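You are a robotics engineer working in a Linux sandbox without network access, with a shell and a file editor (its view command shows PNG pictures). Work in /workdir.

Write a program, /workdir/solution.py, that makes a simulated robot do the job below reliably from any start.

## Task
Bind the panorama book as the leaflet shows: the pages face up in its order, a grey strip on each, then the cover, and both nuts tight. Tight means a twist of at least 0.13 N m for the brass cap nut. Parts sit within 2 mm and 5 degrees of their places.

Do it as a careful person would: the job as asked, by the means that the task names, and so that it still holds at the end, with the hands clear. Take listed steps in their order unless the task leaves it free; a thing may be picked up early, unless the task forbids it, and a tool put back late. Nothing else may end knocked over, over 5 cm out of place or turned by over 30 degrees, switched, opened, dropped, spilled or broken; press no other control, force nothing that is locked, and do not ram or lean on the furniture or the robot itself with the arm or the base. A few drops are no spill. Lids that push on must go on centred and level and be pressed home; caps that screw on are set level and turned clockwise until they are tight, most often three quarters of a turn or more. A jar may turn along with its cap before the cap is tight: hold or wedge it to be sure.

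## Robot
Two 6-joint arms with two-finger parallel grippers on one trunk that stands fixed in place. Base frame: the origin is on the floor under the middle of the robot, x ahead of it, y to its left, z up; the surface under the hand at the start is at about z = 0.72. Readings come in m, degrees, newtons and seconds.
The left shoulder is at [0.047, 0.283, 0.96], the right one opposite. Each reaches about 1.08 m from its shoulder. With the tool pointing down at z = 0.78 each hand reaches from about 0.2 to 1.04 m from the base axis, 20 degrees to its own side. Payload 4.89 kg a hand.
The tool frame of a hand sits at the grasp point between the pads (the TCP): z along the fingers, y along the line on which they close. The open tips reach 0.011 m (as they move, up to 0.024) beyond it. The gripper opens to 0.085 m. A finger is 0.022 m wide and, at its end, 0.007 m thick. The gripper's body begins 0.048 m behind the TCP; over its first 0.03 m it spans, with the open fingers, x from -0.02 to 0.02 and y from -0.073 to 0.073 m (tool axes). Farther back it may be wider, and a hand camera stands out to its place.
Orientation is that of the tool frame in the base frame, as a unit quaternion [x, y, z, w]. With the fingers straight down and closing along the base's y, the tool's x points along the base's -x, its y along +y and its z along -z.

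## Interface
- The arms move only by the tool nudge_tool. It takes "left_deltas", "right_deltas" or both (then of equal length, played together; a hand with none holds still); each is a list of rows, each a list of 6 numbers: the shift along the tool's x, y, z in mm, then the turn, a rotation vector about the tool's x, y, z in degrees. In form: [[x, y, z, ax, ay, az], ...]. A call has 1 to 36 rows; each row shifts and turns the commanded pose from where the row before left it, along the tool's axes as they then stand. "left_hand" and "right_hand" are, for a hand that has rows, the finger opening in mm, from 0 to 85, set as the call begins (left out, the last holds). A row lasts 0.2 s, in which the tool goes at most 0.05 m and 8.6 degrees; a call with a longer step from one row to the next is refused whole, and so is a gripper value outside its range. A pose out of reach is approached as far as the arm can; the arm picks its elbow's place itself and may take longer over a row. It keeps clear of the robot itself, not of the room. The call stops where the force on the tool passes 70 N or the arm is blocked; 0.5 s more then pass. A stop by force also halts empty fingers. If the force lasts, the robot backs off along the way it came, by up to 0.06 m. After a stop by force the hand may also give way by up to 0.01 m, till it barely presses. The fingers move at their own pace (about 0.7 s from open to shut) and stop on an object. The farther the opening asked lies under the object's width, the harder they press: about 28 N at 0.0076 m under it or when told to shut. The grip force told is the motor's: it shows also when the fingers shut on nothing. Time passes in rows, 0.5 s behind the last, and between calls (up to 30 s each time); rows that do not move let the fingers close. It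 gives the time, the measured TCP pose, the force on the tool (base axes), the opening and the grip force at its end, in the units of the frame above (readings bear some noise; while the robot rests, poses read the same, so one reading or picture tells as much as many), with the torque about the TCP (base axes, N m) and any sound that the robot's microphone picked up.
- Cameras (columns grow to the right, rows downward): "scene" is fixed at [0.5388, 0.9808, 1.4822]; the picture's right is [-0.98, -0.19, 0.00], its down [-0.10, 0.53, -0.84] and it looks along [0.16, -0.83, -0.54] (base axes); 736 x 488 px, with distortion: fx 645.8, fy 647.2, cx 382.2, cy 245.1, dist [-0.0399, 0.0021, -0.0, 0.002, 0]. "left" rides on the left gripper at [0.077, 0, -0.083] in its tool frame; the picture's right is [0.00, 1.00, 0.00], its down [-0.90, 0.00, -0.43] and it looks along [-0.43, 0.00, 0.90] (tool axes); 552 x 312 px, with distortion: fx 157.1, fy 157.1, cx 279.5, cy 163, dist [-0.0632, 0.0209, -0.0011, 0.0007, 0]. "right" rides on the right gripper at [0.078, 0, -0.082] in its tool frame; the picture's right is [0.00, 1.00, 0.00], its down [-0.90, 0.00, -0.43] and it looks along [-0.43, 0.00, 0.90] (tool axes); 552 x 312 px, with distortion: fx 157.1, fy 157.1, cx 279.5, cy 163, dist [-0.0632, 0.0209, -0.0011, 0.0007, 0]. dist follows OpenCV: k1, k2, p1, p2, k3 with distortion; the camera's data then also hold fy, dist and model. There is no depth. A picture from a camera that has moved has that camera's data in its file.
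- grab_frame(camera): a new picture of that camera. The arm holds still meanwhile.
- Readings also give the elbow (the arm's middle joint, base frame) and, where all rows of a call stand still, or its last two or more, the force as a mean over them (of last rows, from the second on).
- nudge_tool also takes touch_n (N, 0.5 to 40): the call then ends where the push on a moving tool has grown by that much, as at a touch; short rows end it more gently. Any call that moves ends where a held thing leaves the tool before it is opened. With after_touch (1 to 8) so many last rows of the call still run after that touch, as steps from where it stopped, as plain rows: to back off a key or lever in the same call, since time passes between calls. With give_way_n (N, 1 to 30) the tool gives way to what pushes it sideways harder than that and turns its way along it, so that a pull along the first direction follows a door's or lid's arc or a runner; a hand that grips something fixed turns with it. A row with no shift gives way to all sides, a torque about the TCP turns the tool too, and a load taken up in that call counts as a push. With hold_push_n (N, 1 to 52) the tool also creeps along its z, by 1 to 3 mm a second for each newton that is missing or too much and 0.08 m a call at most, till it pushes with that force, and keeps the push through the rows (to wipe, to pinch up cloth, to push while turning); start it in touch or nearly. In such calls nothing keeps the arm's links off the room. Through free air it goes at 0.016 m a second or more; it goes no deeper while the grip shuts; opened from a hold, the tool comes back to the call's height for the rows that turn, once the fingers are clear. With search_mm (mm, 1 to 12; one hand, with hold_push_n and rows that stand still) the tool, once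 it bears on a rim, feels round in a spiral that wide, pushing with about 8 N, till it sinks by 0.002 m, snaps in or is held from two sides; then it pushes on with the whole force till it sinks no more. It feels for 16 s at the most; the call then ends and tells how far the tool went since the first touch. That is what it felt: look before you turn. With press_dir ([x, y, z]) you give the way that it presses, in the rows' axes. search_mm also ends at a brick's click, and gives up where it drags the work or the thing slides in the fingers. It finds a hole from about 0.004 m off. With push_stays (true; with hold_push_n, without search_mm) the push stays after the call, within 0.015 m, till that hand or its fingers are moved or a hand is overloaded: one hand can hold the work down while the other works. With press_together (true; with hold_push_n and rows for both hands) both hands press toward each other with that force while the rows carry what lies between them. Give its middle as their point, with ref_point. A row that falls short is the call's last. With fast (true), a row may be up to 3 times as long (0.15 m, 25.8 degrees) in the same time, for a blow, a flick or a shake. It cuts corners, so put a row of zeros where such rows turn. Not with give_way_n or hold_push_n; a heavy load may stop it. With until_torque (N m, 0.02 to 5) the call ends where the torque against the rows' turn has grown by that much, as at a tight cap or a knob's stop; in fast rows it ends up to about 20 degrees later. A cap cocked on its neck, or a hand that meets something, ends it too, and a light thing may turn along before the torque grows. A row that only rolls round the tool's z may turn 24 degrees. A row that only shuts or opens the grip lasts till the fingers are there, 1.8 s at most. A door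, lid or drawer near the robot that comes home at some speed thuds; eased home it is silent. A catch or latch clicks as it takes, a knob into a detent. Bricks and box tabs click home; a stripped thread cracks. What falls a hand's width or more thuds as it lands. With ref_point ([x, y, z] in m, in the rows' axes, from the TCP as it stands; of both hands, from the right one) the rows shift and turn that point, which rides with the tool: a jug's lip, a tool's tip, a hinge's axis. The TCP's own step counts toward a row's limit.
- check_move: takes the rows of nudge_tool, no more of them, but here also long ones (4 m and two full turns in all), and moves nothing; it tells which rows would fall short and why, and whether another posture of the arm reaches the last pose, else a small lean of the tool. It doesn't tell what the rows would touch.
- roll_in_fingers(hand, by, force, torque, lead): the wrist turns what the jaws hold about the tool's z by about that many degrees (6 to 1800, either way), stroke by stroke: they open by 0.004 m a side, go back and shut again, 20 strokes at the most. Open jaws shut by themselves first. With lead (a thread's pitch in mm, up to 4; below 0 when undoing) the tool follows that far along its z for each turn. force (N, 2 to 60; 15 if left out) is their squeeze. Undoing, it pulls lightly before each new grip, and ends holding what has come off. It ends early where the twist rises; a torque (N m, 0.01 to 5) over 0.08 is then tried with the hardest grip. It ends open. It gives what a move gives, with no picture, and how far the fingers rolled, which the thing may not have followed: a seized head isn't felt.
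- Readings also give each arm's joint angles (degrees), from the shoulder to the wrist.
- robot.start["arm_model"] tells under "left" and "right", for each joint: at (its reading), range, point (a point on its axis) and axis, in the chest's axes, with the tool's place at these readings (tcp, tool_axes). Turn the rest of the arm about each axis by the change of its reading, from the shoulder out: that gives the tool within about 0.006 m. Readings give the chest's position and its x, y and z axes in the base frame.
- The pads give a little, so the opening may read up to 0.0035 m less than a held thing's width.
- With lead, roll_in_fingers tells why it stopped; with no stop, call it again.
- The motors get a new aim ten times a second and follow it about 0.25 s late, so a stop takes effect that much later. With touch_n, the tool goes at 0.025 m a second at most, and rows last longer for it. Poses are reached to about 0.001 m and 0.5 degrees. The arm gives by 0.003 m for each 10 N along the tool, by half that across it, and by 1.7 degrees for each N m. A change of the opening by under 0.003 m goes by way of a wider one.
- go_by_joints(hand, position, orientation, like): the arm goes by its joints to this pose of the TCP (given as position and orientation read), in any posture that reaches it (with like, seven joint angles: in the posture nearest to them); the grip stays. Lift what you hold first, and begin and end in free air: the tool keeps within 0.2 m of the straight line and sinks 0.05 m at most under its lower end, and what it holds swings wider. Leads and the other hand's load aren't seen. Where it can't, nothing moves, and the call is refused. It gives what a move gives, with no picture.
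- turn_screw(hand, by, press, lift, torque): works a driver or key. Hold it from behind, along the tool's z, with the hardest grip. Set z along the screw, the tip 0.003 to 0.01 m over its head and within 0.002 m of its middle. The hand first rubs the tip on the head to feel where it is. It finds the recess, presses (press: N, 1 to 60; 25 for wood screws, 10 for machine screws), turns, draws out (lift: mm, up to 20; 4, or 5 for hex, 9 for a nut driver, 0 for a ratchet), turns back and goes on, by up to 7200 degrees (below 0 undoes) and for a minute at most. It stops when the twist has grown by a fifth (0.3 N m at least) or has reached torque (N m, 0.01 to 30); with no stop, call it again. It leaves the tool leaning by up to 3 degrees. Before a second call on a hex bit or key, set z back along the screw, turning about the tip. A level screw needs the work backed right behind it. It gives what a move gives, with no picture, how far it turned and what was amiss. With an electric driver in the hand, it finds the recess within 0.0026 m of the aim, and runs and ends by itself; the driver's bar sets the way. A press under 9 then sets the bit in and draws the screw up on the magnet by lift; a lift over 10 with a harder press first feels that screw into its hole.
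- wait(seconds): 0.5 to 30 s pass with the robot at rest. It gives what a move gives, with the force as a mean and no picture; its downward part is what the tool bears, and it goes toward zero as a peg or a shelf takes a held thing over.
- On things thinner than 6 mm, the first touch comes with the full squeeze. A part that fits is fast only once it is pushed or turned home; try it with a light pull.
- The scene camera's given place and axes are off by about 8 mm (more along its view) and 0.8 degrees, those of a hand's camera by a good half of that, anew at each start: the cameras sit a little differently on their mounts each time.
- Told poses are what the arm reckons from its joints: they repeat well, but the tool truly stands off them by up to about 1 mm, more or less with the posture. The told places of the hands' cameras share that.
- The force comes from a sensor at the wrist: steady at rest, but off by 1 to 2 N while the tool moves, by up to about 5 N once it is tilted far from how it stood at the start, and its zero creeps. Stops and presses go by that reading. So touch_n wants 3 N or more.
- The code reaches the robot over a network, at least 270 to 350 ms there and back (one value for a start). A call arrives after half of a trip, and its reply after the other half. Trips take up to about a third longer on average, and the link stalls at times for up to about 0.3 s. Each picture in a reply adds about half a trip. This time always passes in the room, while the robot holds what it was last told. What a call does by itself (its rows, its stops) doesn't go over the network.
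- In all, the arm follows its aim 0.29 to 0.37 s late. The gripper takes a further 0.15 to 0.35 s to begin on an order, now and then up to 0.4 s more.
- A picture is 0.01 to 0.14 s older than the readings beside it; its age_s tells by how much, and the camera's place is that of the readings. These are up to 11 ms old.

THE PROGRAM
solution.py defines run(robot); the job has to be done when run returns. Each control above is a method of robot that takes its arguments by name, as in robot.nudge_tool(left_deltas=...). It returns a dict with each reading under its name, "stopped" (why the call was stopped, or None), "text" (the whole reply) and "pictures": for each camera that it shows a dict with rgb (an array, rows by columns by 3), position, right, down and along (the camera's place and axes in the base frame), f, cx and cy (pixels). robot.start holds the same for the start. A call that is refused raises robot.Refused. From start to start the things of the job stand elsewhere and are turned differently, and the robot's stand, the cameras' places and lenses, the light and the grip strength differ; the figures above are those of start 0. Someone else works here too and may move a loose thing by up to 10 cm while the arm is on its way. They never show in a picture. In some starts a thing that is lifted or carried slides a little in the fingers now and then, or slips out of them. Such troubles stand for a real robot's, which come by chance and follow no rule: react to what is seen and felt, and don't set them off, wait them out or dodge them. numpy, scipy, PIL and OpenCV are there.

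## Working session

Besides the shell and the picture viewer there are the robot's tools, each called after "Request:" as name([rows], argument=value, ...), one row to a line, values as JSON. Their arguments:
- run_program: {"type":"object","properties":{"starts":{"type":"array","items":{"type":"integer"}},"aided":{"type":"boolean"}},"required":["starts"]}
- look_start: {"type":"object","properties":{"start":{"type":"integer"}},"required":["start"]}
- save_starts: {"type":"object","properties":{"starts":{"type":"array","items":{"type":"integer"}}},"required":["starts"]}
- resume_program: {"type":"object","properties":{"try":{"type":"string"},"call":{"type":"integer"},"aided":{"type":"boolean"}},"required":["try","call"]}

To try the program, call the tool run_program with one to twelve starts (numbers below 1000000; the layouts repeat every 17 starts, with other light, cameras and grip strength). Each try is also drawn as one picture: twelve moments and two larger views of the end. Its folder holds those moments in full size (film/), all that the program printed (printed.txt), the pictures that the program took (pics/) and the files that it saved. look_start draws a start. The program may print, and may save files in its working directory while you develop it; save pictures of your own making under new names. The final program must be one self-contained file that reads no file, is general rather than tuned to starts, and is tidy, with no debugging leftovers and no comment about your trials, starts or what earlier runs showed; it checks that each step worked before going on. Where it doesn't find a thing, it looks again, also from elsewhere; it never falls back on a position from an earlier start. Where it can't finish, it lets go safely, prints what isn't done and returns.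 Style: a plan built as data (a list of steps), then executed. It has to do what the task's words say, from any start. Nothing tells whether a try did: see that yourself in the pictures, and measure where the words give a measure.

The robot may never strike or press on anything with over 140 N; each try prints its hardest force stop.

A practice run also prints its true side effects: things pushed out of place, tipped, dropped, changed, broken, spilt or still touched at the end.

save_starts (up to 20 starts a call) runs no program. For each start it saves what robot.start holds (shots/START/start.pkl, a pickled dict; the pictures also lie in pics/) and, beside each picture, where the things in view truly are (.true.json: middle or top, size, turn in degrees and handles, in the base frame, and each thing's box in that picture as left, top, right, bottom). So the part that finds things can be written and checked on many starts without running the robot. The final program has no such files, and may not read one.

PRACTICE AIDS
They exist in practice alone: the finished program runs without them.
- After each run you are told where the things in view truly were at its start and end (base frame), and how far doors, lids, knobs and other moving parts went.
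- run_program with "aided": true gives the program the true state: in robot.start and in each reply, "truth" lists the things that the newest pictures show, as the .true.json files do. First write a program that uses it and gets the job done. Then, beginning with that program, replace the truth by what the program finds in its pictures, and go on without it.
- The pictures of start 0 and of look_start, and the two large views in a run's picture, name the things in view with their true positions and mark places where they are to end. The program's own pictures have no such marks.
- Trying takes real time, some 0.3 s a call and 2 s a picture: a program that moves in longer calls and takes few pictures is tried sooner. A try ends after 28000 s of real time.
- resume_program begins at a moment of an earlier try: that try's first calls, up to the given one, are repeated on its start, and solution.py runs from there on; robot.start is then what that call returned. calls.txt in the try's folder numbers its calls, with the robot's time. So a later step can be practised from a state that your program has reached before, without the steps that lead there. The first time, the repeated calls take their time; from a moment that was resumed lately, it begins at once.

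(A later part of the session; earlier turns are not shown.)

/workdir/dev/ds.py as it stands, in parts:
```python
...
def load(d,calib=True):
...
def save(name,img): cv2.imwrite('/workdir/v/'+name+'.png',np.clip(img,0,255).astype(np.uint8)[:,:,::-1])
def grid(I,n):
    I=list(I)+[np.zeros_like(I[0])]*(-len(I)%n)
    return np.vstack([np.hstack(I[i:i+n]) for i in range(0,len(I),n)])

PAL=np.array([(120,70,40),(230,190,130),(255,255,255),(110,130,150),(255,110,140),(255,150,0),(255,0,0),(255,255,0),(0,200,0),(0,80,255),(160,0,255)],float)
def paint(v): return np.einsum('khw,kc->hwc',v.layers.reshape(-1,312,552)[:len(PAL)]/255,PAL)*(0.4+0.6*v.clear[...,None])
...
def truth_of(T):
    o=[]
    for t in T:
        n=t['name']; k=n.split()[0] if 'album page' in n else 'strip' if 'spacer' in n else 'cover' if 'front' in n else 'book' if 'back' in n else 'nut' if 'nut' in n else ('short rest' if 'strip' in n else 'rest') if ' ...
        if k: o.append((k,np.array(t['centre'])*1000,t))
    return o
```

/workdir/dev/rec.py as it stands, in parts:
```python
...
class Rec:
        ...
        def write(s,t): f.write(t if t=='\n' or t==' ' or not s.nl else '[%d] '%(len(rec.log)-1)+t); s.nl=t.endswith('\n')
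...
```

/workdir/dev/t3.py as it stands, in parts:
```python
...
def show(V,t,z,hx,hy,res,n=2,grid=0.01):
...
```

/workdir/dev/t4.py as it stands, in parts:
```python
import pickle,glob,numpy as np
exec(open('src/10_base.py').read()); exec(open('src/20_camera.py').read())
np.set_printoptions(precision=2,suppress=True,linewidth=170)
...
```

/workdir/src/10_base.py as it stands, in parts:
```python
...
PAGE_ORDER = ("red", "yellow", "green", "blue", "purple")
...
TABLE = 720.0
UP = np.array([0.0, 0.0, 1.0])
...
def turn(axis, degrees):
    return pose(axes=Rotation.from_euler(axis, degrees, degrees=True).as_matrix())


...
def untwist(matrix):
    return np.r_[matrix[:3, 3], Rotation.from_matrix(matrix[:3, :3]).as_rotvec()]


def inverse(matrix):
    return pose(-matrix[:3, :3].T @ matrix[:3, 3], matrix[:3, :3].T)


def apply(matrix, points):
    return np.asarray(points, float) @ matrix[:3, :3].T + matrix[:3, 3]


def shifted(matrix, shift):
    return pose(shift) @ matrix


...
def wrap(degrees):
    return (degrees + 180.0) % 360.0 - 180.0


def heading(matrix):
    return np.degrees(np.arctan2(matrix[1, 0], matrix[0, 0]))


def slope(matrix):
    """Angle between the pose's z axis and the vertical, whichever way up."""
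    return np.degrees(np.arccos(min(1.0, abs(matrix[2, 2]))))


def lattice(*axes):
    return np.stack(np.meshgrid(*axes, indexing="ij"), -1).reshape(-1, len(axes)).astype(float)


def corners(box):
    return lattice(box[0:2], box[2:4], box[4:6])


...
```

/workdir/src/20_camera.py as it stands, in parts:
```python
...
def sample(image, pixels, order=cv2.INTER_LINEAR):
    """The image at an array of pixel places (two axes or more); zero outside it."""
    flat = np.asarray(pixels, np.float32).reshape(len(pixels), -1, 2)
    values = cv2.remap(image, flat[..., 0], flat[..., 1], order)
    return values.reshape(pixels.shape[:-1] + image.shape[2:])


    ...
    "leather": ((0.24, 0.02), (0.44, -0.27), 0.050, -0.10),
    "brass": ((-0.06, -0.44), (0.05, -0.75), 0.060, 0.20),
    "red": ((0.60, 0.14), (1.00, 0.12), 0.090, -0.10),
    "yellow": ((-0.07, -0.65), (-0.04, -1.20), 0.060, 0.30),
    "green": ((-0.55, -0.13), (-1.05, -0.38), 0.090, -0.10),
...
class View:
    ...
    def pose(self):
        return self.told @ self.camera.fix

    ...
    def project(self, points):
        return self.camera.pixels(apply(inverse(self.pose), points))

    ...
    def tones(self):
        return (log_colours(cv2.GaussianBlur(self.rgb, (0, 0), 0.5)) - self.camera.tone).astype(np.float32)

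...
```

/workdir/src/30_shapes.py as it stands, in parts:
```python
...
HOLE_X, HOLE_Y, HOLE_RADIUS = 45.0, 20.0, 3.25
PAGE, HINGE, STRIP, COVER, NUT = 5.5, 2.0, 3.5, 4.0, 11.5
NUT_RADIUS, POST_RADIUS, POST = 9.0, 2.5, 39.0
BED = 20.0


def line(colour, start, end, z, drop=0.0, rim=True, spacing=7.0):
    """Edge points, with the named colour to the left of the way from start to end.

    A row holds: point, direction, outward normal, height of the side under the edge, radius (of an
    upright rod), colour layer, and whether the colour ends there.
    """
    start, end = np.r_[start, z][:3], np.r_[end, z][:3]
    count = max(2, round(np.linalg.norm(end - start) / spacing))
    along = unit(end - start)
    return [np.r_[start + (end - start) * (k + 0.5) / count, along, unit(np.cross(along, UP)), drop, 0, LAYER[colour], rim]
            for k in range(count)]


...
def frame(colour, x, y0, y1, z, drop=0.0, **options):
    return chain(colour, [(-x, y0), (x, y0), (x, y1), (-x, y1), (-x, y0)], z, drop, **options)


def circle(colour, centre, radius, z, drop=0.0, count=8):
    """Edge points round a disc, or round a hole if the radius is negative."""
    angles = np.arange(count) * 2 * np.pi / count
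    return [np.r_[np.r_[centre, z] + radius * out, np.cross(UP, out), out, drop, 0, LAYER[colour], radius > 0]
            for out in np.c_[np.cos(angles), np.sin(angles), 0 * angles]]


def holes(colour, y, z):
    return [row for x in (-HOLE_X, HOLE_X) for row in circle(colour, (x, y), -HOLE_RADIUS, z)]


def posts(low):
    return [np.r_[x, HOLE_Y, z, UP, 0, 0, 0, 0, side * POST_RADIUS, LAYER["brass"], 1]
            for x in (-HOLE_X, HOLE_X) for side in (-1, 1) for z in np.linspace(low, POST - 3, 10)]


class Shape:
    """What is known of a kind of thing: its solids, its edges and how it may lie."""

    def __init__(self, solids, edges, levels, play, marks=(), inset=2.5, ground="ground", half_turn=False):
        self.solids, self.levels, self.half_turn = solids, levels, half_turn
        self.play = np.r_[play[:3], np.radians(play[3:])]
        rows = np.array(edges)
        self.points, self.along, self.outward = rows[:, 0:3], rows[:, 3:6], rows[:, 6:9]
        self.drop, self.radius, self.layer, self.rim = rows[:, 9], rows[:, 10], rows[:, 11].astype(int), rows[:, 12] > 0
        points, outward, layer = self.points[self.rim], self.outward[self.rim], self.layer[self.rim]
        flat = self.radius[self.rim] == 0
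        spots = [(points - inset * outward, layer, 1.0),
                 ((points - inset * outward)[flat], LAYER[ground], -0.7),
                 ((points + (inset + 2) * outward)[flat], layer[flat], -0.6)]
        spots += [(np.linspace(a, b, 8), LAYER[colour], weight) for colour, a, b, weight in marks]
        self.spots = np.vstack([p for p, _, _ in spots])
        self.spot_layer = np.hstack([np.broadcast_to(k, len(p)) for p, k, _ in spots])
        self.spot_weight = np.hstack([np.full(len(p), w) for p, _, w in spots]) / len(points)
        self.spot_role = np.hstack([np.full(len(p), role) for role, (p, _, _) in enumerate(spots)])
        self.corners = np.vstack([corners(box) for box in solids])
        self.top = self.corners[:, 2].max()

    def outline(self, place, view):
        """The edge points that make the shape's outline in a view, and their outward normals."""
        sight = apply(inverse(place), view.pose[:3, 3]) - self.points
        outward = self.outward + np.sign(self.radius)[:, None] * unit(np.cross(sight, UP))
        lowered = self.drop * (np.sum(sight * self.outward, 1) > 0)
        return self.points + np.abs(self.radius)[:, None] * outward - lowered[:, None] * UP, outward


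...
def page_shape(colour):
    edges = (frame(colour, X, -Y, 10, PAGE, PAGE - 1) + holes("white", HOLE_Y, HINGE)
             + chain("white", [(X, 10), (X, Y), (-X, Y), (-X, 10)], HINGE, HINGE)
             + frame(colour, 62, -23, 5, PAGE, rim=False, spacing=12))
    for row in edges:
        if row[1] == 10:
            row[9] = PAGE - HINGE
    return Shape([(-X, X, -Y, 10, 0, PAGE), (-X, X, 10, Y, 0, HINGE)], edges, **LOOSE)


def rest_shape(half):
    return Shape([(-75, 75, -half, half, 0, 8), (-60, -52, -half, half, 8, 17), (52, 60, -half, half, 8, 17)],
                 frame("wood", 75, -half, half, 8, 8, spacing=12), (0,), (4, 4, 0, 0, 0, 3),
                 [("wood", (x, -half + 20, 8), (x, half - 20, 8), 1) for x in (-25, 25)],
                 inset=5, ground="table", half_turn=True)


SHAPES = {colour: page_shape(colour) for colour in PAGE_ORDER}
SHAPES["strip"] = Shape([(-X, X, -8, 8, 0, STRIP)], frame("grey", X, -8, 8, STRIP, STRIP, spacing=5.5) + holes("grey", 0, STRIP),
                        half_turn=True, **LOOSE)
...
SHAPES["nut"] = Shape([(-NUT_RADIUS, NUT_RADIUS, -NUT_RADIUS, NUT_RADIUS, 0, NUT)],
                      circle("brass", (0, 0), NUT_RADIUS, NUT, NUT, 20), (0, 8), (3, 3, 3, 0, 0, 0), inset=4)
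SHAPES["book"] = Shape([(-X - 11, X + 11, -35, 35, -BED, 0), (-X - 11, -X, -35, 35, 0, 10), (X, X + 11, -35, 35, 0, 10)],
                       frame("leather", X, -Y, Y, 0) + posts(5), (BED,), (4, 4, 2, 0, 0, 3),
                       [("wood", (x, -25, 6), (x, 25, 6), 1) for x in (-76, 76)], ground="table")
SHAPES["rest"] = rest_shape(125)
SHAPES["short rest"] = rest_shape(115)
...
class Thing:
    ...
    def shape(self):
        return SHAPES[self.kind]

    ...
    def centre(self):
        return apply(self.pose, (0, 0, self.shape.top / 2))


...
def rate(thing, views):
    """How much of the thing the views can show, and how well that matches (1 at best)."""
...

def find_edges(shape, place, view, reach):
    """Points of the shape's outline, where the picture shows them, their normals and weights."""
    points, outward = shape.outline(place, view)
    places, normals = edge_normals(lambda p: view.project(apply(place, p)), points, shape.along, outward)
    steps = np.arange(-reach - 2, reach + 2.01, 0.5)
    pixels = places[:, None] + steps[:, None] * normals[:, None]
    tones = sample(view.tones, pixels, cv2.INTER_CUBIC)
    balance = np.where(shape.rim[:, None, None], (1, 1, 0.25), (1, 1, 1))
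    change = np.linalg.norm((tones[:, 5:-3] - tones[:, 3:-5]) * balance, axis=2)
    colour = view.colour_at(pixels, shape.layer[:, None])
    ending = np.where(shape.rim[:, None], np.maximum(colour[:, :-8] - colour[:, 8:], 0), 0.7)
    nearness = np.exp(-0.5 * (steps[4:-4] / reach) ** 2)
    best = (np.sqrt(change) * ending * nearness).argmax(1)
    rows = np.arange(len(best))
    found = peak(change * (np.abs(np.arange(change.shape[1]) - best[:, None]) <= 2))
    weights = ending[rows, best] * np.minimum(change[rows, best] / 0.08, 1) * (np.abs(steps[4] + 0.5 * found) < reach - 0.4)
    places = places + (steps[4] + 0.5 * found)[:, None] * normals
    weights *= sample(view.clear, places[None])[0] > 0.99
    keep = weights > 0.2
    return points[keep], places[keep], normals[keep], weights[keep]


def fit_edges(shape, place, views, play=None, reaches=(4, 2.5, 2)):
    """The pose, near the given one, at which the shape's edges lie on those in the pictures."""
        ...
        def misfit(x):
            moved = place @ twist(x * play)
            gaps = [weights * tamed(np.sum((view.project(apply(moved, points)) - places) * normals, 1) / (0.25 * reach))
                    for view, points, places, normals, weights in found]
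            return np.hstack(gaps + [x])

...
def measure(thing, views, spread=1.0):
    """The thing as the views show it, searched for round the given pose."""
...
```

```bash
cd /workdir; python3 - <<'E'
s=open('src/30_shapes.py').read()
s=s.replace('''    tones = sample(view.tones, pixels, cv2.INTER_CUBIC)
    balance = np.where(shape.rim[:, None, None], (1, 1, 0.25), (1, 1, 1))
    change = np.linalg.norm((tones[:, 5:-3] - tones[:, 3:-5]) * balance, axis=2)
''','''    shades = np.maximum(sample(view.rgb, pixels, cv2.INTER_CUBIC), 0) ** GAM
    shades /= shades.mean(1, keepdims=True) + 4
    change = np.linalg.norm((shades[:, 6:-2] - shades[:, 2:-6]) @ OPPONENTS, axis=2) / GAM
''').replace('''def find_edges(''','''import os
GAM=float(os.environ.get('GAM',1))
OPPONENTS = np.array([(1, -1, 0), (0, -1, 1), np.ones(3)/3*float(os.environ.get('LUM',0.5))]).T


def find_edges(''').replace("/ 0.08, 1)","/ 0.12, 1)")
open('src/30_shapes.py','w').write(s)
E
cd dev; for o in "1 0.3" "1 1" "2.2 1"; do set -- $o; echo GAM $1 LUM $2; GAM=$1 LUM=$2 python3 t10.py | grep -v -e "-end" -e photo99 | cut -c1-22,42-; done
```

```text
GAM 1 LUM 0.3
('book', 'post')       | side 0.0: 0.44+-0.70
('book', 'rim')        | side 0.0: 0.28+-0.66
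('book', 'z')          | side 0.0: 0.88+-0.34
('cover', 'hole')      | side 0.0: -0.05+-0.45
('cover', 'rim')       | side 0.0: 0.05+-0.22 | side 0.7: 0.92+-0.46 | side 1.1: 1.58+-0.18
('cover', 'z')        
('nut', 'rim')         | side 0.0: 0.28+-0.44 | side 0.5: 0.64+-0.37 | side 1.4: 0.98+-0.53 | side 2.6: 1.36+-0.59 | side 3.8: 0.08+-1.64
('nut', 'z')           | side 0.0: -0.50+-0.81
('page', 'frame')      | side 0.0: 0.05+-0.27 | side 0.8: 0.41+-0.39 | side 1.2: 0.64+-0.40
('page', 'hinge')      | side 0.0: 0.20+-0.14 | side 0.3: 0.07+-0.23
('page', 'hole')       | side 0.0: 0.09+-0.27
('page', 'mid')        | side 0.0: -0.19+-0.16 | side 0.9: 0.41+-0.24 | side 1.1: 0.73+-0.20
('page', 'photo-23')   | side 0.0: 0.11+-0.37
('page', 'photo5')     | side 0.0: 0.04+-0.28
('page', 'z')          | side 0.0: -0.58+-0.49
('strip', 'hole')      | side 0.0: -0.12+-0.30
('strip', 'rim')       | side 0.0: -0.08+-0.22 | side 0.9: 0.05+-0.32 | side 1.1: 0.04+-0.25 | side 2.2: 0.27+-0.06
('strip', 'z')         | side 0.0: -0.04+-0.43
GAM 1 LUM 1
('book', 'post')       | side 0.0: 0.23+-0.76
('book', 'rim')        | side 0.0: -0.12+-0.33
('book', 'z')          | side 0.0: 0.68+-0.47
('cover', 'hole')      | side 0.0: -0.18+-0.34
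('cover', 'rim')       | side 0.0: 0.05+-0.24 | side 0.7: 0.42+-0.85 | side 1.1: 1.07+-0.30
('cover', 'z')        
('nut', 'rim')         | side 0.0: -0.15+-0.49 | side 0.5: -0.72+-0.72 | side 1.4: -0.68+-0.85 | side 2.6: -0.79+-0.70 | side 3.8: -0.83+-0.70
('nut', 'z')           | side 0.0: -2.10+-0.91
('page', 'frame')      | side 0.0: 0.08+-0.20 | side 0.8: 0.43+-0.28 | side 1.2: 0.59+-0.47
('page', 'hinge')      | side 0.0: 0.16+-0.13 | side 0.3: 0.05+-0.17
('page', 'hole')       | side 0.0: 0.08+-0.24
('page', 'mid')        | side 0.0: -0.17+-0.15 | side 0.9: 0.64+-0.27 | side 1.1: 0.93+-0.21
('page', 'photo-23')   | side 0.0: 0.06+-0.20
('page', 'photo5')     | side 0.0: 0.07+-0.23
('page', 'z')          | side 0.0: -0.45+-0.55
('strip', 'hole')      | side 0.0: -0.22+-0.32
('strip', 'rim')       | side 0.0: -0.07+-0.25 | side 0.9: -0.17+-0.46 | side 1.1: -0.12+-0.38 | side 2.2: 0.12+-0.07
('strip', 'z')         | side 0.0: -0.19+-0.48
GAM 2.2 LUM 1
('book', 'post')       | side 0.0: 0.22+-0.80
('book', 'rim')        | side 0.0: -0.27+-0.39
('book', 'z')          | side 0.0: 0.86+-0.61
('cover', 'hole')      | side 0.0: -0.41+-0.33
('cover', 'rim')       | side 0.0: 0.06+-0.28 | side 0.7: 0.30+-0.99 | side 1.1: 1.09+-0.30
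('cover', 'z')        
('nut', 'rim')         | side 0.0: -0.25+-0.71 | side 0.5: -0.90+-1.03 | side 1.4: -0.80+-0.88 | side 2.6: -1.01+-0.91 | side 3.8: -1.42+-0.53
('nut', 'z')           | side 0.0: -2.15+-1.18
('page', 'frame')      | side 0.0: 0.04+-0.20 | side 0.8: 0.12+-0.39 | side 1.2: 0.06+-0.48
('page', 'hinge')      | side 0.0: -0.04+-0.12 | side 0.3: -0.18+-0.17
('page', 'hole')       | side 0.0: -0.20+-0.21
('page', 'mid')        | side 0.0: 0.15+-0.16 | side 0.9: 0.79+-0.38 | side 1.1: 1.14+-0.24
('page', 'photo-23')   | side 0.0: 0.17+-0.25
('page', 'photo5')     | side 0.0: -0.27+-0.29
('page', 'z')          | side 0.0: -0.56+-0.38
('strip', 'hole')      | side 0.0: -0.38+-0.31
('strip', 'rim')       | side 0.0: -0.08+-0.29 | side 0.9: -0.33+-0.49 | side 1.1: -0.19+-0.40 | side 2.2: -0.19+-0.11
('strip', 'z')         | side 0.0: -0.29+-0.47
```

```bash
cd /workdir; python3 - <<'E'
s=open('src/30_shapes.py').read()
s=s.replace('''np.maximum(sample(view.rgb, pixels, cv2.INTER_CUBIC), 0) ** GAM''','''sample(view.rgb, pixels, cv2.INTER_CUBIC)''').replace(" / GAM","")
a=s.index('import os\nGAM'); b=s.index('def find_edges')
s=s[:a]+s[b:]
s=s.replace('''BED = 20.0
''','''BED = 20.0
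OPPONENTS = np.array([(1, -1, 0), (0, -1, 1), (0.13, 0.13, 0.13)]).T
''')
s=s.replace("frame(colour, X, -Y, 10, PAGE, PAGE - 1)","frame(colour, X, -Y, 10, PAGE, PAGE / 2)").replace("(-X, 10)], HINGE, HINGE)","(-X, 10)], HINGE)")
s=s.replace('''    for row in edges:
        if row[1] == 10:
            row[9] = PAGE - HINGE
''','')
s=s.replace('STRIP, STRIP, spacing=5.5','STRIP, spacing=5.5').replace('NUT, NUT, 20','NUT, NUT / 2, 20').replace('frame("leather", X, -Y, Y, 0) +','frame("leather", X, -Y, Y, 0, COVER / 2) +')
s=s.replace("height of the side under the edge,","height of the side that shares its colour,")
s=s.replace("            return np.hstack(gaps + [x])","            return np.hstack([gap * np.sqrt(25 / max(len(gap), 25)) for gap in gaps] + [x / 2])")
open('src/30_shapes.py','w').write(s)
E
cd dev; cat > t9.py <<'E'
from ds import *
I=[]
for s in (0,2,4,6,8,10):
    V,cams,T,_=load(s)
    for k,c,t in truth_of(T):
        if k=='book':
            cv=[v for v in V['right'] if v.tag==t['name']+str(t['centre'])]
            P=pose((c[0],c[1],740))@turn('z',t['yaw']); P=fit_edges(SHAPES[k],P,cv)
            for v in cv:
              for x in (-45,45):
                m=v.project(apply(P,(x,20,20))); x0=int(np.clip(m[0]-22,0,552-44)); y0=int(np.clip(m[1]-22,0,312-44))
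                im=cv2.resize(v.rgb[y0:y0+44,x0:x0+44]*1.4,None,fx=6,fy=6,interpolation=cv2.INTER_CUBIC)
                for p in v.project(apply(P,np.r_[SHAPES[k].outline(P,v)[0],[(x,20,39),(x,20,0)]])): cv2.circle(im,tuple(((p+0.5-(x0,y0))*6).astype(int)),1,(0,255,0),-1)
                I.append(im)
save('a',grid(I,8))
E
python3 t9.py
```

```text
(no output)
```

View /workdir/v/a.png

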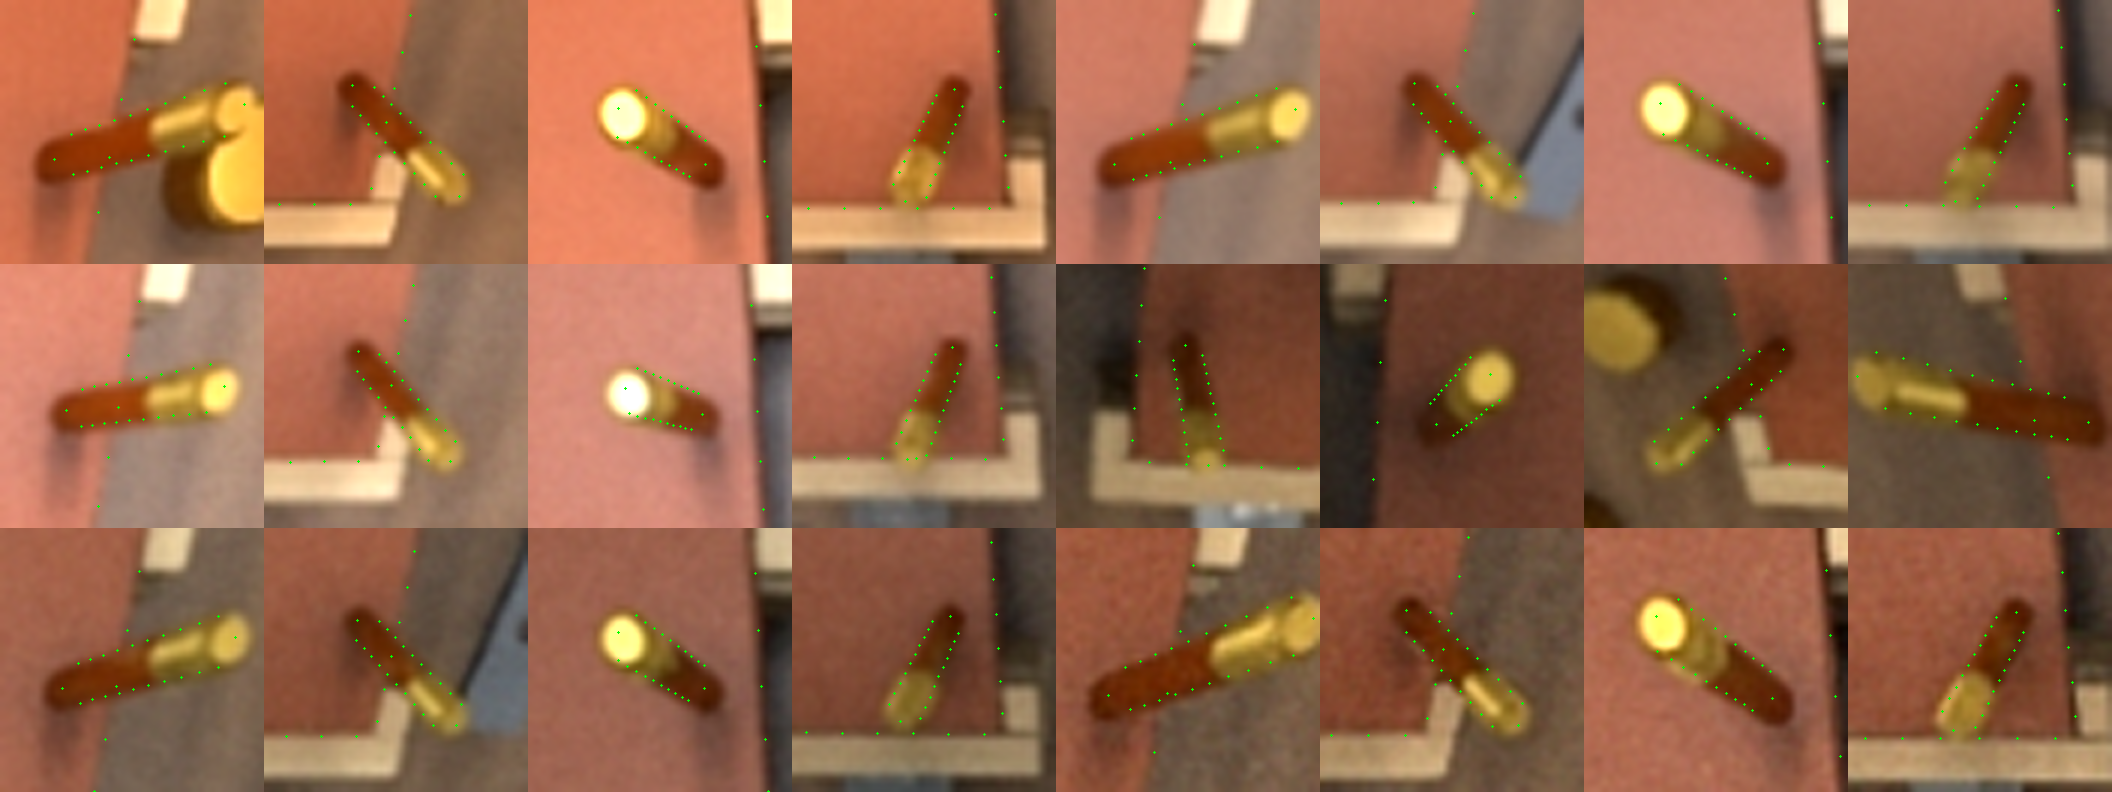

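```bash
cd /workdir; python3 - <<'E'
s=open('src/30_shapes.py').read()
a=s.index('def posts(low)'); b=s.index('class Shape')
s=s[:a]+'''def posts():
    sides = [np.r_[x, HOLE_Y, z, UP, 0, 0, 0, 0, side * POST_RADIUS, LAYER["brass"], 0]
             for x in (-HOLE_X, HOLE_X) for side in (-1, 1) for z in np.linspace(4, POST - 1, 14)]
    return sides + [row for x in (-HOLE_X, HOLE_X) for row in circle("brass", (x, HOLE_Y), POST_RADIUS, POST, rim=False)]


'''+s[b:]
s=s.replace("def circle(colour, centre, radius, z, drop=0.0, count=8):","def circle(colour, centre, radius, z, drop=0.0, count=8, rim=True):").replace("LAYER[colour], radius > 0]","LAYER[colour], rim]").replace("-HOLE_RADIUS, z)]","-HOLE_RADIUS, z, rim=False)]")
s=s.replace("posts(5)","posts()").replace('''[("wood", (x, -25, 6), (x, 25, 6), 1) for x in (-76, 76)], ground''','''[("wood", (x, -25, 6), (x, 25, 6), 1) for x in (-76, 76)]
                       + [("brass", (x, HOLE_Y, POST - 10), (x, HOLE_Y, POST), 1) for x in (-HOLE_X, HOLE_X)], ground''')
s=s.replace('''        flat = self.radius[self.rim] == 0
''','').replace("((points - inset * outward)[flat],","(points - inset * outward,").replace("((points + (inset + 2) * outward)[flat], layer[flat], -0.6)","(points + (inset + 2) * outward, layer, -0.6)")
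open('src/30_shapes.py','w').write(s)
E
cd dev; cat > t11.py <<'E'
from ds import *
import copy
def sub(sh,m):
    s=copy.copy(sh)
    for a in('points','along','outward','drop','radius','layer','rim'): setattr(s,a,getattr(sh,a)[m])
    return s
B=SHAPES['book']; R=[]; E=[]
for s in range(17):
    V,cams,T,_=load(s)
    for k,c,t in truth_of(T):
        if k=='book':
          for h in V:
            cv=[v for v in V[h] if v.tag==t['name']+str(t['centre'])]
            if not cv or (s in(1,7) and h=='left'): continue
            P0=pose((c[0],c[1],740))@turn('z',t['yaw']); P=fit_edges(B,P0,cv)
            A=fit_edges(sub(B,~B.rim),P,cv,reaches=(2,2,1.5)); C=fit_edges(sub(B,B.rim),P,cv,reaches=(2,2))
            d=untwist(inverse(C)@A); e=untwist(inverse(P0)@A); R.append(np.r_[d[:3],np.degrees(d[5]),e[:3],np.degrees(e[5])])
            for v in cv:
                pts,pl,nm,w=find_edges(sub(B,B.radius!=0),A,v,2); px=v.project(apply(A,pts)); E+=list(zip(pts[:,2],np.sum((pl-px)*nm,1)))
print(np.mean(R,0),np.std(R,0)); E=np.array(E)
print([(round(z),np.median(E[E[:,0]==z,1]).round(2),E[E[:,0]==z,1].std().round(2)) for z in np.unique(E[:,0])])
E
python3 t11.py | sed 's/np.float64//g'
```

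```text
[ 0.46  0.04 -1.98 -0.02  0.59  0.24 -1.1  -0.03] [0.31 0.22 0.81 0.34 0.99 0.67 1.06 0.33]
[(4, (0.19), (0.33)), (7, (0.21), (0.33)), (9, (0.19), (0.33)), (12, (0.19), (0.36)), (14, (0.16), (0.41)), (17, (0.16), (0.38)), (20, (0.15), (0.4)), (22, (0.16), (0.38)), (25, (0.24), (0.38)), (28, (0.3), (0.41)), (30, (0.36), (0.51)), (33, (0.39), (0.6)), (35, (0.36), (0.65)), (38, (0.2), (0.65))]
```

```bash
cd /workdir; cat > src/35_scene.py <<'E'


class Chart:
    """What the views show, laid out on level planes over the table, one map for each colour."""

    CELL, MARGIN = 2.0, 260.0

    def __init__(self, views, hidden=()):
        self.views = views
        places = np.array([view.pose[:2, 3] for view in views])
        self.origin = places.min(0) - self.MARGIN
        self.size = np.ceil((np.ptp(places, axis=0) + 2 * self.MARGIN) / self.CELL).astype(int)
        self.cells = self.origin + self.CELL * lattice(*map(range, self.size)).reshape(*self.size, 2)
        self.open, self.planes = np.ones(self.size, np.uint8), {}
        self.masks = [view.clear.copy() for view in views]
        for (view, mask), points in itertools.product(zip(views, self.masks), hidden):
            points = points[apply(inverse(view.pose), points)[:, 2] > 20]
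            if len(points) > 2:
                cv2.fillConvexPoly(mask, cv2.convexHull(view.project(points).round().astype(np.int32)), 0)

    def pixels(self, points):
        return ((points[..., :2] - self.origin) / self.CELL)[..., ::-1]

    def plane(self, height):
        if height not in self.planes:
            maps, total = np.zeros((len(LAYER), *self.size), np.float32), np.zeros(self.size, np.float32)
            for view, mask in zip(self.views, self.masks):
                corner = ((view.pose[:2, 3] - self.MARGIN - self.origin) / self.CELL).astype(int)
                window = tuple(slice(c, c + int(2 * self.MARGIN / self.CELL)) for c in corner)
                cells = self.cells[window]
                pixels = view.project(np.dstack([cells, np.full(cells.shape[:2], height)])).astype(np.float32)
                slant = np.linalg.norm(cells - view.pose[:2, 3], axis=2) / (view.pose[2, 3] - height)
                weight = (sample(mask, pixels) * np.exp(-4 * slant ** 2)).astype(np.float32)
                total[window] += weight
                for layer, colour in zip(maps, np.split(view.layers, len(LAYER))):
                    layer[window] += weight * sample(colour, pixels)
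            self.planes[height] = maps / (255 * (total + 1e-3))
        return self.planes[height] * self.open

    def close(self, points):
        cv2.fillConvexPoly(self.open, cv2.convexHull(self.pixels(points).round().astype(np.int32)), 0)

    def table(self):
        """The outline of as much of the table as the views show."""
        ground = cv2.blur(self.plane(TABLE)[LAYER["ground"]], (3, 3)) > 0.6
        ground = cv2.morphologyEx(ground.astype(np.uint8), cv2.MORPH_OPEN, np.ones((9, 9), np.uint8))
        parts = cv2.findContours(cv2.dilate(ground, np.ones((41, 41), np.uint8)), cv2.RETR_EXTERNAL, cv2.CHAIN_APPROX_NONE)[0]
        ground &= cv2.fillPoly(np.zeros_like(ground), [max(parts, key=cv2.contourArea)], 1)
        return cv2.convexHull(self.cells[ground > 0].astype(np.float32))

    def best_guess(self, kind):
        """The level pose at which a kind of thing matches the maps best."""
        shape, best = SHAPES[kind], Thing(kind, np.eye(4))
        chosen = slice(None, None, 1 + len(shape.spots) // 120)
        spots, layers, weights = shape.spots[chosen], shape.spot_layer[chosen], shape.spot_weight[chosen] * chosen.step
        width = np.ptp(shape.points, axis=0)[:2].min()
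        yaws = (0,) if kind == "nut" else np.arange(-120, -59, 2) if kind == "leaflet" else np.arange(0, 180 if shape.half_turn else 360, 5)
        for level in shape.levels:
            maps = self.plane(TABLE + level + (0 if kind in FIXED else 4))
            around = cv2.blur(maps[shape.layer[0]], (int(width / self.CELL) + 3,) * 2)
            stride = 1 if width < 20 else 3 if width > 100 else 2
            seeds = self.cells[::stride, ::stride][around[::stride, ::stride] > (0.1 if kind in PAGE_ORDER else 0.25)][:30000]
            if not len(seeds):
                continue
            stacked, centres = maps.reshape(-1, self.size[1]), self.pixels(seeds).astype(np.float32)
            for yaw in yaws:
                offsets = apply(turn("z", yaw), spots)[:, 1::-1] / self.CELL + np.outer(layers, (0, self.size[0]))
                scores = sample(stacked, centres[:, None] + offsets.astype(np.float32), cv2.INTER_NEAREST) @ weights
                if scores.max() > best.score:
                    best = Thing(kind, pose(np.r_[seeds[scores.argmax()], TABLE + level]) @ turn("z", yaw), scores.max())
        return best


FIXED = ("leaflet", "book")
SEARCH = (((*PAGE_ORDER, "cover"), 6, 0.5), (("strip",), 5, 0.28), (("nut",), 2, 0.4), (("rest", "short rest"), 3, 0.28))
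ENOUGH = {kind: score for kinds, _, score in SEARCH for kind in kinds}


def footprint(thing, margin=0.0):
    points = thing.shape.corners
    return apply(thing.pose, points + margin * np.sign(points - points.mean(0)) * (1, 1, 0))


def overlap(thing, other):
    """The share of a thing's rim that lies over or under the other thing."""
    points = apply(inverse(other.pose) @ thing.pose, thing.shape.spots[thing.shape.spot_role == 0])[:, :2]
    box = other.shape.corners[:, :2]
    return np.mean(np.all((points > box.min(0)) & (points < box.max(0)), 1))


def measure_anew(guess, views):
    """As measure, but also from poses that are rolled or turned about, where the match is poor."""
    thing = measure(guess, views)
    if thing.score < 0.75 and guess.shape.play[3]:
        lifted = shifted(thing.pose, UP * 3)
        starts = [thing.pose] + [pose(lifted[:3, 3]) @ turn("z", heading(lifted)) @ turn("x", roll) for roll in (-45, 45)]
        for start in starts + [thing.pose @ turn("z", 180)] * (thing.kind == "cover"):
            rival = measure(Thing(thing.kind, start), views)
            thing = rival if rival.score > thing.score + 0.06 else thing
    return thing


class Scene:
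    """The things on the table, as last seen."""

    def __init__(self):
        self.things, self.fixed, self.table = [], {}, None

    def of_kind(self, kind):
        return [thing for thing in self.things if thing.kind == kind]

    def on_table(self, point, margin):
        return cv2.pointPolygonTest(self.table, tuple(map(float, point[:2])), True) > margin

    def in_book(self, thing):
        return np.all(np.abs(apply(inverse(self.fixed["book"].pose), thing.centre)[:2]) < (HALF_LENGTH, HALF_WIDTH))

    def chart(self, views):
        stack = corners((-HALF_LENGTH, HALF_LENGTH, -HALF_WIDTH, HALF_WIDTH, 0, POST + 5))
        chart = Chart(views, [apply(self.fixed["book"].pose, stack)] if "book" in self.fixed else [])
        outline = chart.pixels(self.table[:, 0]).round().astype(np.int32)
        chart.open = cv2.dilate(cv2.fillConvexPoly(0 * chart.open, outline, 1), np.ones((3, 3), np.uint8))
        if "leaflet" in self.fixed:
            chart.close(apply(self.fixed["leaflet"].pose, corners((-330, 330, -2, 400, 0, 0))))
        return chart

    def find_fixed(self, views):
        self.table = Chart(views).table()
        for kind in FIXED:
            guess = self.chart(views).best_guess(kind) if kind == "book" else Chart(views).best_guess(kind)
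            thing = measure(guess, views) if guess.score > 0.3 else guess
            if thing.score > 0.45:
                self.fixed[kind] = thing

    def update(self, views, bound=()):
        """Checks the known things against the views and adds what else they show."""
        confirmed, unseen = [], []
        for thing in self.things:
            shown, score = rate(thing, views)
            if shown < 0.6:
                unseen.append(thing)
                continue
            again = measure(thing, views, 0.5)
            if max(score, again.score) > ENOUGH[thing.kind] * 0.8:
                confirmed.append(again if again.score > score + 0.1 else thing)
        chart = self.chart(views)
        for kinds, count, enough in SEARCH:
            for thing in confirmed + unseen:
                if thing.kind in kinds:
                    chart.close(footprint(thing, 2))
            single = len(kinds) == count
            for _ in range(count + 2):
                known = [thing for thing in confirmed if thing.kind in kinds]
                wanted = [kind for kind in kinds if not (single and kind in [*bound, *(thing.kind for thing in known)])]
                if not wanted or len(known) >= count:
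                    break
                guess = max(map(chart.best_guess, wanted), key=lambda thing: thing.score)
                if guess.score < 0.6 * enough:
                    break
                thing = measure_anew(guess, views)
                if (thing.score > enough and self.on_table(thing.centre, 0) and not self.in_book(thing)
                        and all(overlap(thing, other) < 0.6 for other in known + unseen if other.kind in kinds)):
                    confirmed.append(thing)
                    unseen = [other for other in unseen if not (single and other.kind == thing.kind)]
                    guess = thing
                chart.close(footprint(guess, 2))
        self.things = confirmed + unseen
E
cat > dev/t12.py <<'E'
from ds import *
def compare(s,things,T,tol=4):
    tr=truth_of(T); used=set(); msg=[]
    for k,c,t in tr:
        if k=='leaflet': c=apply(pose(c)@turn('z',t['yaw']),(0,-96,-133))
        cand=[x for x in things if x.kind.split()[-1]==k.split()[-1] and id(x) not in used]
        ctr=lambda x:x.centre if k not in FIXED else x.pose[:3,3]+(0,0,17*(k=='book'))
        x=min(cand,key=lambda x:np.linalg.norm(ctr(x)-c),default=None)
        if x is None or np.linalg.norm(ctr(x)-c)>50: msg.append('MISS %s %s'%(k,c[:2])); continue
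        used.add(id(x)); e=ctr(x)-c; dy=wrap(heading(x.pose)-t['yaw']); tl=min(t['tilt'],180-t['tilt'])
        if x.shape.half_turn: dy=wrap(2*dy)/2
        if k=='nut': dy=0
        if k=='leaflet': e=e*(1,0.3,0)
        if np.linalg.norm(e)>tol or abs(dy)>4 or abs(slope(x.pose)-tl)>9 or x.kind!=k: msg.append('%s%s e%s dy%.0f t%d/%.0f s%.2f'%(x.kind,c[:2],e.round(),dy,tl,slope(x.pose),x.score))
    msg+=['EXTRA %s %s %.2f'%(x.kind,x.centre.round(),x.score) for x in things if id(x) not in used]
    return msg
if __name__=='__main__':
  OUT={}
  for s in map(int,sys.argv[1:]) if sys.argv[1:] else range(17):
    V,cams,T,_=load(s); sv=[v for h in V for v in V[h] if v.tag=='survey']; t0=time.time()
    sc=Scene(); sc.find_fixed(sv); t1=time.time(); sc.update(sv)
    print(s,'%.1f %.1f'%(t1-t0,time.time()-t1),'; '.join(compare(s,sc.things+list(sc.fixed.values()),T)))
    pickle.dump(([(t.kind,t.pose,t.score) for t in sc.things+list(sc.fixed.values())],sc.table),open('cache/scene%d.pkl'%s,'wb'))
E
cd dev; python3 t12.py
```

```text
0 3.1 8.5 MISS yellow [ 768. -318.]; MISS strip [940. 146.]; short rest[ 768. -318.] e[ 1. -1.  0.] dy-0 t0/0 s0.56
1 3.1 7.6 MISS yellow [ 708. -128.]; nut[ 909. -123.] e[-0. -2. -4.] dy0 t0/0 s0.69; nut[922. -23.] e[ 1. -1. -5.] dy0 t0/0 s0.76; short rest[ 755. -286.] e[-10.  -5.   0.] dy-0 t0/0 s0.70; short rest[756. 269.] e[-10.   0.   0.] dy0 t0/0 s0.82
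2 2.9 4.9 MISS red [877. 312.]; strip[694.  55.] e[ -3. -47.   1.] dy-0 t0/1 s0.88; MISS yellow [ 677. -109.]; MISS strip [691.   8.]; MISS green [661. 270.]; MISS strip [685. -84.]; MISS purple [748. 261.]; MISS cover [ 697. -283.]; MISS nut [861. 132.]; nut[935. 108.] e[-0. -0. -4.] dy0 t0/0 s0.78; MISS rest [748. 261.]; MISS rest [ 771. -287.]; MISS book [840.   0.]; MISS leaflet [1024.06  -31.65]; EXTRA cover [841.   0. 738.] 0.85; EXTRA strip [1055.   82.  743.] 0.40; EXTRA strip [1071.   77.  729.] 0.37; EXTRA nut [ 693. -135.  732.] 0.48; EXTRA leaflet [501. 354. 721.] 0.60; EXTRA book [ 698. -282.  741.] 1.03
3 2.8 8.6 strip[ 628. -165.] e[ 0. -1. -1.] dy-0 t43/30 s0.78; nut[ 816. -101.] e[ 1. -0. -6.] dy0 t0/0 s0.47; nut[899.  40.] e[ 1.  2. -5.] dy0 t0/0 s0.74; short rest[755. 235.] e[-9.  1.  0.] dy0 t0/0 s0.61
4 2.9 7.5 MISS red [912. 216.]; MISS yellow [ 880. -297.]; MISS strip [ 694. -153.]; MISS strip [ 727. -188.]; MISS strip [ 723. -137.]; MISS cover [ 696. -283.]; nut[ 946. -156.] e[ 1. -1. -5.] dy0 t0/0 s0.75; MISS rest [ 733. -294.]; short rest[795. 183.] e[10.  2.  0.] dy-0 t0/0 s0.54; MISS short rest [698. -50.]; MISS leaflet [1034.01   15.68]; EXTRA strip [1064.  130.  745.] 0.40; EXTRA strip [1054.  133.  754.] 0.44; EXTRA leaflet [ 493. -387.  721.] 0.58
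5 2.9 11.3 MISS strip [1007.  -69.]; MISS yellow [ 805. -435.]; MISS strip [ 645. -148.]; MISS strip [ 797. -159.]; book[ 890. -200.] e[-0.  1.  1.] dy180 t0/0 s1.12; MISS leaflet [1053. -200.]; EXTRA strip [ 698. -619.  738.] 0.60; EXTRA strip [ 835. -621.  739.] 0.59; EXTRA strip [ 975. -622.  738.] 0.60
6 2.9 6.4 MISS red [867. 280.]; MISS strip [660. 144.]; MISS strip [867. 111.]; MISS green [693. 272.]; MISS strip [781. -56.]; MISS purple [660.  29.]; MISS cover [ 623. -264.]; nut[933.  53.] e[-0. -0. -4.] dy0 t0/0 s0.76; MISS rest [737. 199.]; MISS short rest [704. -53.]; MISS book [840. -50.]; MISS leaflet [1035.18   16.02]; EXTRA cover [841. -50. 739.] 0.89; EXTRA strip [1078.  140.  751.] 0.41; EXTRA short rest [661. -93. 728.] 0.40; EXTRA leaflet [498. 323. 721.] 0.49; EXTRA book [ 625. -263.  746.] 1.06
7 2.9 8.9 red[925. 170.] e[-1.  1.  5.] dy1 t0/1 s0.94; purple[810. 163.] e[-1.  0.  4.] dy1 t8/8 s0.94; short rest[ 761. -246.] e[10. -0.  0.] dy-0 t0/0 s0.69; short rest[758. 240.] e[12. -1.  0.] dy0 t0/0 s0.64; leaflet[1022.23  123.7 ] e[8. 1. 0.] dy-1 t0/0 s0.73
8 2.9 9.2 MISS yellow [ 777. -334.]; MISS strip [667. 149.]; MISS strip [711. -96.]; MISS leaflet [1037.23   15.7 ]; EXTRA strip [1068.  137.  749.] 0.41; EXTRA strip [1059.   72.  749.] 0.36
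9 2.9 10.0 MISS yellow [ 870. -364.]; strip[ 853. -212.] e[21.  8. -4.] dy-0 t14/10 s0.59; MISS strip [ 871. -326.]; MISS cover [ 670. -271.]; MISS book [840. -50.]; EXTRA cover [840. -51. 738.] 0.91; EXTRA book [ 670. -271.  746.] 1.02
10 2.9 10.0 nut[942. -83.] e[ 2. -1. -5.] dy0 t0/0 s0.77; short rest[ 757. -302.] e[10. -2.  0.] dy-0 t0/0 s0.53; MISS leaflet [1042.72  -46.7 ]
11 3.0 9.6 MISS yellow [ 779. -260.]; strip[962.  43.] e[ 3.  0. -4.] dy0 t0/0 s0.84; MISS strip [704. -81.]; short rest[734. 203.] e[9. 2. 0.] dy-0 t0/0 s0.73; book[840. -50.] e[1. 1. 1.] dy180 t0/0 s1.07
12 3.0 7.8 MISS yellow [ 677. -367.]; MISS strip [607. 134.]; MISS green [664.  76.]; MISS purple [692. 266.]; nut[930.  18.] e[ 0.  0. -5.] dy0 t0/0 s0.70; MISS rest [760. 167.]; MISS leaflet [992. -93.]; EXTRA leaflet [489. 385. 721.] 0.69Traceback (most recent call last):
  File "/workdir/dev/t12.py", line 21, in <module>
    sc=Scene(); sc.find_fixed(sv); t1=time.time(); sc.update(sv)
                                                   ~~~~~~~~~^^^^
  File "/workdir/src/35_scene.py", line 161, in update
    if (thing.score > enough and self.on_table(thing.centre, 0) and not self.in_book(thing)
                                                                        ~~~~~~~~~~~~^^^^^^^
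  File "/workdir/src/35_scene.py", line 116, in in_book
    return np.all(np.abs(apply(inverse(self.fixed["book"].pose), thing.centre)[:2]) < (HALF_LENGTH, HALF_WIDTH))
                                       ~~~~~~~~~~^^^^^^^^
KeyError: 'book'
```

```bash
cd /workdir; python3 - <<'E'
s=open('src/20_camera.py').read()
s=s.replace('''    "brass": ((-0.06, -0.44), (0.05, -0.75), 0.060, 0.20),
''','').replace('''"yellow": ((-0.07, -0.65), (-0.04, -1.20), 0.060, 0.30)''','''"yellow": ((-0.03, -0.46), (-0.01, -1.20), 0.070, 0.25)''')
open('src/20_camera.py','w').write(s)
s=open('src/30_shapes.py').read()
s=s.replace('"brass"','"yellow"').replace("(0, 8), (3, 3, 3, 0, 0, 0), inset=4)","(0, 8), (3, 3, 0, 0, 0, 0), inset=3)").replace('inset=5, ground="table"','inset=3, ground="table"')
s=s.replace("(x, HOLE_Y, POST - 10), (x, HOLE_Y, POST), 1)","(x, HOLE_Y, POST - 9), (x, HOLE_Y, POST - 1), 3)").replace("(4, 4, 2, 0, 0, 3)","(3, 3, 1, 0, 0, 3)")
open('src/30_shapes.py','w').write(s)
s=open('src/35_scene.py').read()
s=s.replace("maps = self.plane(TABLE + level + (0 if kind in FIXED else 4))","maps = self.plane(TABLE + min((0, 5, 13, 22), key=lambda z: abs(z - level - np.median(spots[:, 2]))))")
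s=s.replace("stride = 1 if width < 20 else 3 if width > 100 else 2","stride = 1 if kind in (\"strip\", \"nut\") else 3 if width > 100 else 2")
a=s.index('def measure_anew'); b=s.index('class Scene')
s=s[:a]+'''def measure_anew(guess, views):
    """As measure, but also trying what the guess is easily mistaken for."""
    thing = measure(guess, views)
    rivals = []
    if thing.kind in ("cover", "book"):
        rivals.append(Thing(thing.kind, thing.pose @ turn("z", 180)))
    if thing.kind in RESTS:
        rivals += [Thing(kind, thing.pose @ pose((0, y, 0))) for kind in RESTS for y in (-10, 10) if kind != thing.kind]
    if thing.score < 0.75 and thing.shape.play[3]:
        level = pose(thing.pose[:3, 3] + UP * 3) @ turn("z", heading(thing.pose))
        rivals += [thing] + [Thing(thing.kind, level @ turn("x", roll)) for roll in (-40, 40)]
    for rival in rivals:
        rival = measure(rival, views)
        if rival.score > thing.score + (0.06 if slope(rival.pose) > slope(thing.pose) + 10 else 0):
            thing = rival
    return thing


'''+s[b:]
s=s.replace('''FIXED = ("leaflet", "book")
''','''FIXED = ("leaflet", "book")
RESTS = ("rest", "short rest")
''').replace('(("rest", "short rest"), 3, 0.28)','(RESTS, 3, 0.28)')
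a=s.index('        for kind in FIXED:'); b=s.index('    def update')
s=s[:a]+'''        for kind in FIXED:
            chart, found = self.chart(views), []
            for _ in range(2):
                guess = chart.best_guess(kind)
                if guess.score > 0.3:
                    found.append(measure_anew(guess, views))
                    chart.close(footprint(guess))
            if any(thing.score > 0.45 for thing in found):
                self.fixed[kind] = max(found, key=lambda thing: thing.score)

'''+s[b:]
s=s.replace('''            stacked, centres = maps.reshape(-1, self.size[1]), self.pixels(seeds).astype(np.float32)
''','''            stacked = np.pad(maps, ((0, 0), (0, 110), (0, 0))).reshape(-1, self.size[1])
            centres = self.pixels(seeds).astype(np.float32)
''').replace("np.outer(layers, (0, self.size[0]))","np.outer(layers, (0, self.size[0] + 110))")
open('src/35_scene.py','w').write(s)
s=open('dev/ds.py').read()
s=s.replace("(255,150,0),","")
open('dev/ds.py','w').write(s)
E
cd dev; python3 t12.py; cat > t13.py <<'E'
from ds import *
I=[]
for s in map(int,sys.argv[1:]):
    V,cams,T,_=load(s); sv=[v for h in V for v in V[h] if v.tag=='survey']; c=Chart(sv); things,table=pickle.load(open('cache/scene%d.pkl'%s,'rb'))
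    im=np.einsum('khw,kc->hwc',c.plane(733)[:len(PAL)],PAL).astype(np.uint8); im=cv2.resize(im,None,fx=2,fy=2)
    cv2.polylines(im,[(c.pixels(table[:,0])*2).astype(np.int32)],True,(0,255,255))
    for k,P,sc in things: cv2.polylines(im,[cv2.convexHull((c.pixels(footprint(Thing(k,P)))*2+0.5).astype(np.int32))],True,(0,0,0))
    I.append(im[100:720,:1200])
save('a',grid(I,1))
E
python3 t13.py 5 8
```

```text
0 2.5 10.5 MISS strip [940. 146.]; short rest[ 768. -318.] e[ 1. -1.  0.] dy-0 t0/0 s0.53
1 2.2 8.6 nut[ 909. -123.] e[-4. -2. -0.] dy0 t0/0 s0.73; short rest[ 755. -286.] e[-10.  -5.   0.] dy-0 t0/0 s0.64; short rest[756. 269.] e[-10.   0.   0.] dy0 t0/0 s0.80
2 2.1 8.5 MISS strip [685. -84.]; MISS short rest [688. -39.]; EXTRA short rest [731.  -2. 728.] 0.30
3 2.2 9.3 strip[ 628. -165.] e[ 0. -1. -1.] dy-0 t43/30 s0.78; short rest[755. 235.] e[-9.  1.  0.] dy0 t0/0 s0.60
4 2.2 9.3 MISS red [912. 216.]
5 2.3 12.3 MISS strip [1007.  -69.]; MISS strip [ 645. -148.]; MISS strip [ 797. -159.]; leaflet[1053. -200.] e[3. 6. 0.] dy0 t0/0 s0.78; EXTRA strip [ 698. -619.  738.] 0.60; EXTRA strip [ 838. -622.  740.] 0.58; EXTRA strip [ 975. -622.  738.] 0.60
6 2.1 10.0 MISS red [867. 280.]; MISS strip [781. -56.]; short rest[737. 199.] e[-10.  -1.   0.] dy-0 t0/0 s0.69; short rest[704. -53.] e[41. -8.  0.] dy90 t0/0 s0.40; leaflet[1035.18   16.02] e[8. 8. 0.] dy-0 t0/0 s0.81
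7 2.1 8.7 red[925. 170.] e[-1.  1.  5.] dy1 t0/1 s0.94; purple[810. 163.] e[-1.  0.  4.] dy1 t8/8 s0.94; short rest[ 761. -246.] e[10. -0.  0.] dy-0 t0/0 s0.66; short rest[758. 240.] e[12. -1.  0.] dy0 t0/0 s0.60; leaflet[1022.23  123.7 ] e[8. 1. 0.] dy-1 t0/0 s0.73
8 2.1 9.3 MISS strip [667. 149.]; MISS strip [711. -96.]; leaflet[1037.23   15.7 ] e[5. 8. 0.] dy0 t0/0 s0.80
9 2.0 10.5 strip[862. 113.] e[-1. -6. -1.] dy-0 t10/11 s0.78; strip[ 853. -212.] e[21.  8. -4.] dy-0 t14/10 s0.59; MISS strip [ 871. -326.]; short rest[ 757. -285.] e[ 9. -3.  0.] dy-0 t0/0 s0.48; leaflet[1025.13 -157.98] e[4. 3. 0.] dy0 t0/0 s0.85; short rest[755. 185.] e[-10.  -0.   0.] dy0 t0/0 s0.66
10 2.1 9.2 short rest[ 757. -302.] e[10. -2.  0.] dy-0 t0/0 s0.51
11 2.0 9.5 strip[962.  43.] e[ 3.  0. -4.] dy0 t0/0 s0.84; MISS strip [704. -81.]
12 2.0 9.1 short rest[ 745. -302.] e[ 9. -2.  0.] dy1 t0/0 s0.52; leaflet[992. -93.] e[ 1. -8.  0.] dy-0 t0/0 s0.85
13 2.1 9.6 strip[640.  24.] e[-15.   4.   0.] dy0 t6/6 s0.54; MISS strip [631. -62.]; MISS nut [995. 124.]; leaflet[1025.46 -175.6 ] e[ 7. -5.  0.] dy-0 t0/0 s0.82
14 2.1 8.0 short rest[ 716. -261.] e[10. -1.  0.] dy0 t0/0 s0.49; leaflet[983.37  61.37] e[5. 6. 0.] dy-0 t0/0 s0.87
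15 2.1 8.1 short rest[ 741. -294.] e[ 9. -0.  0.] dy1 t0/0 s0.37; short rest[750. 211.] e[ 8. -1.  0.] dy-0 t0/0 s0.72
16 1.9 7.9 MISS strip [ 670. -167.]; leaflet[1022.13 -113.02] e[3. 6. 0.] dy0 t0/0 s0.75
```

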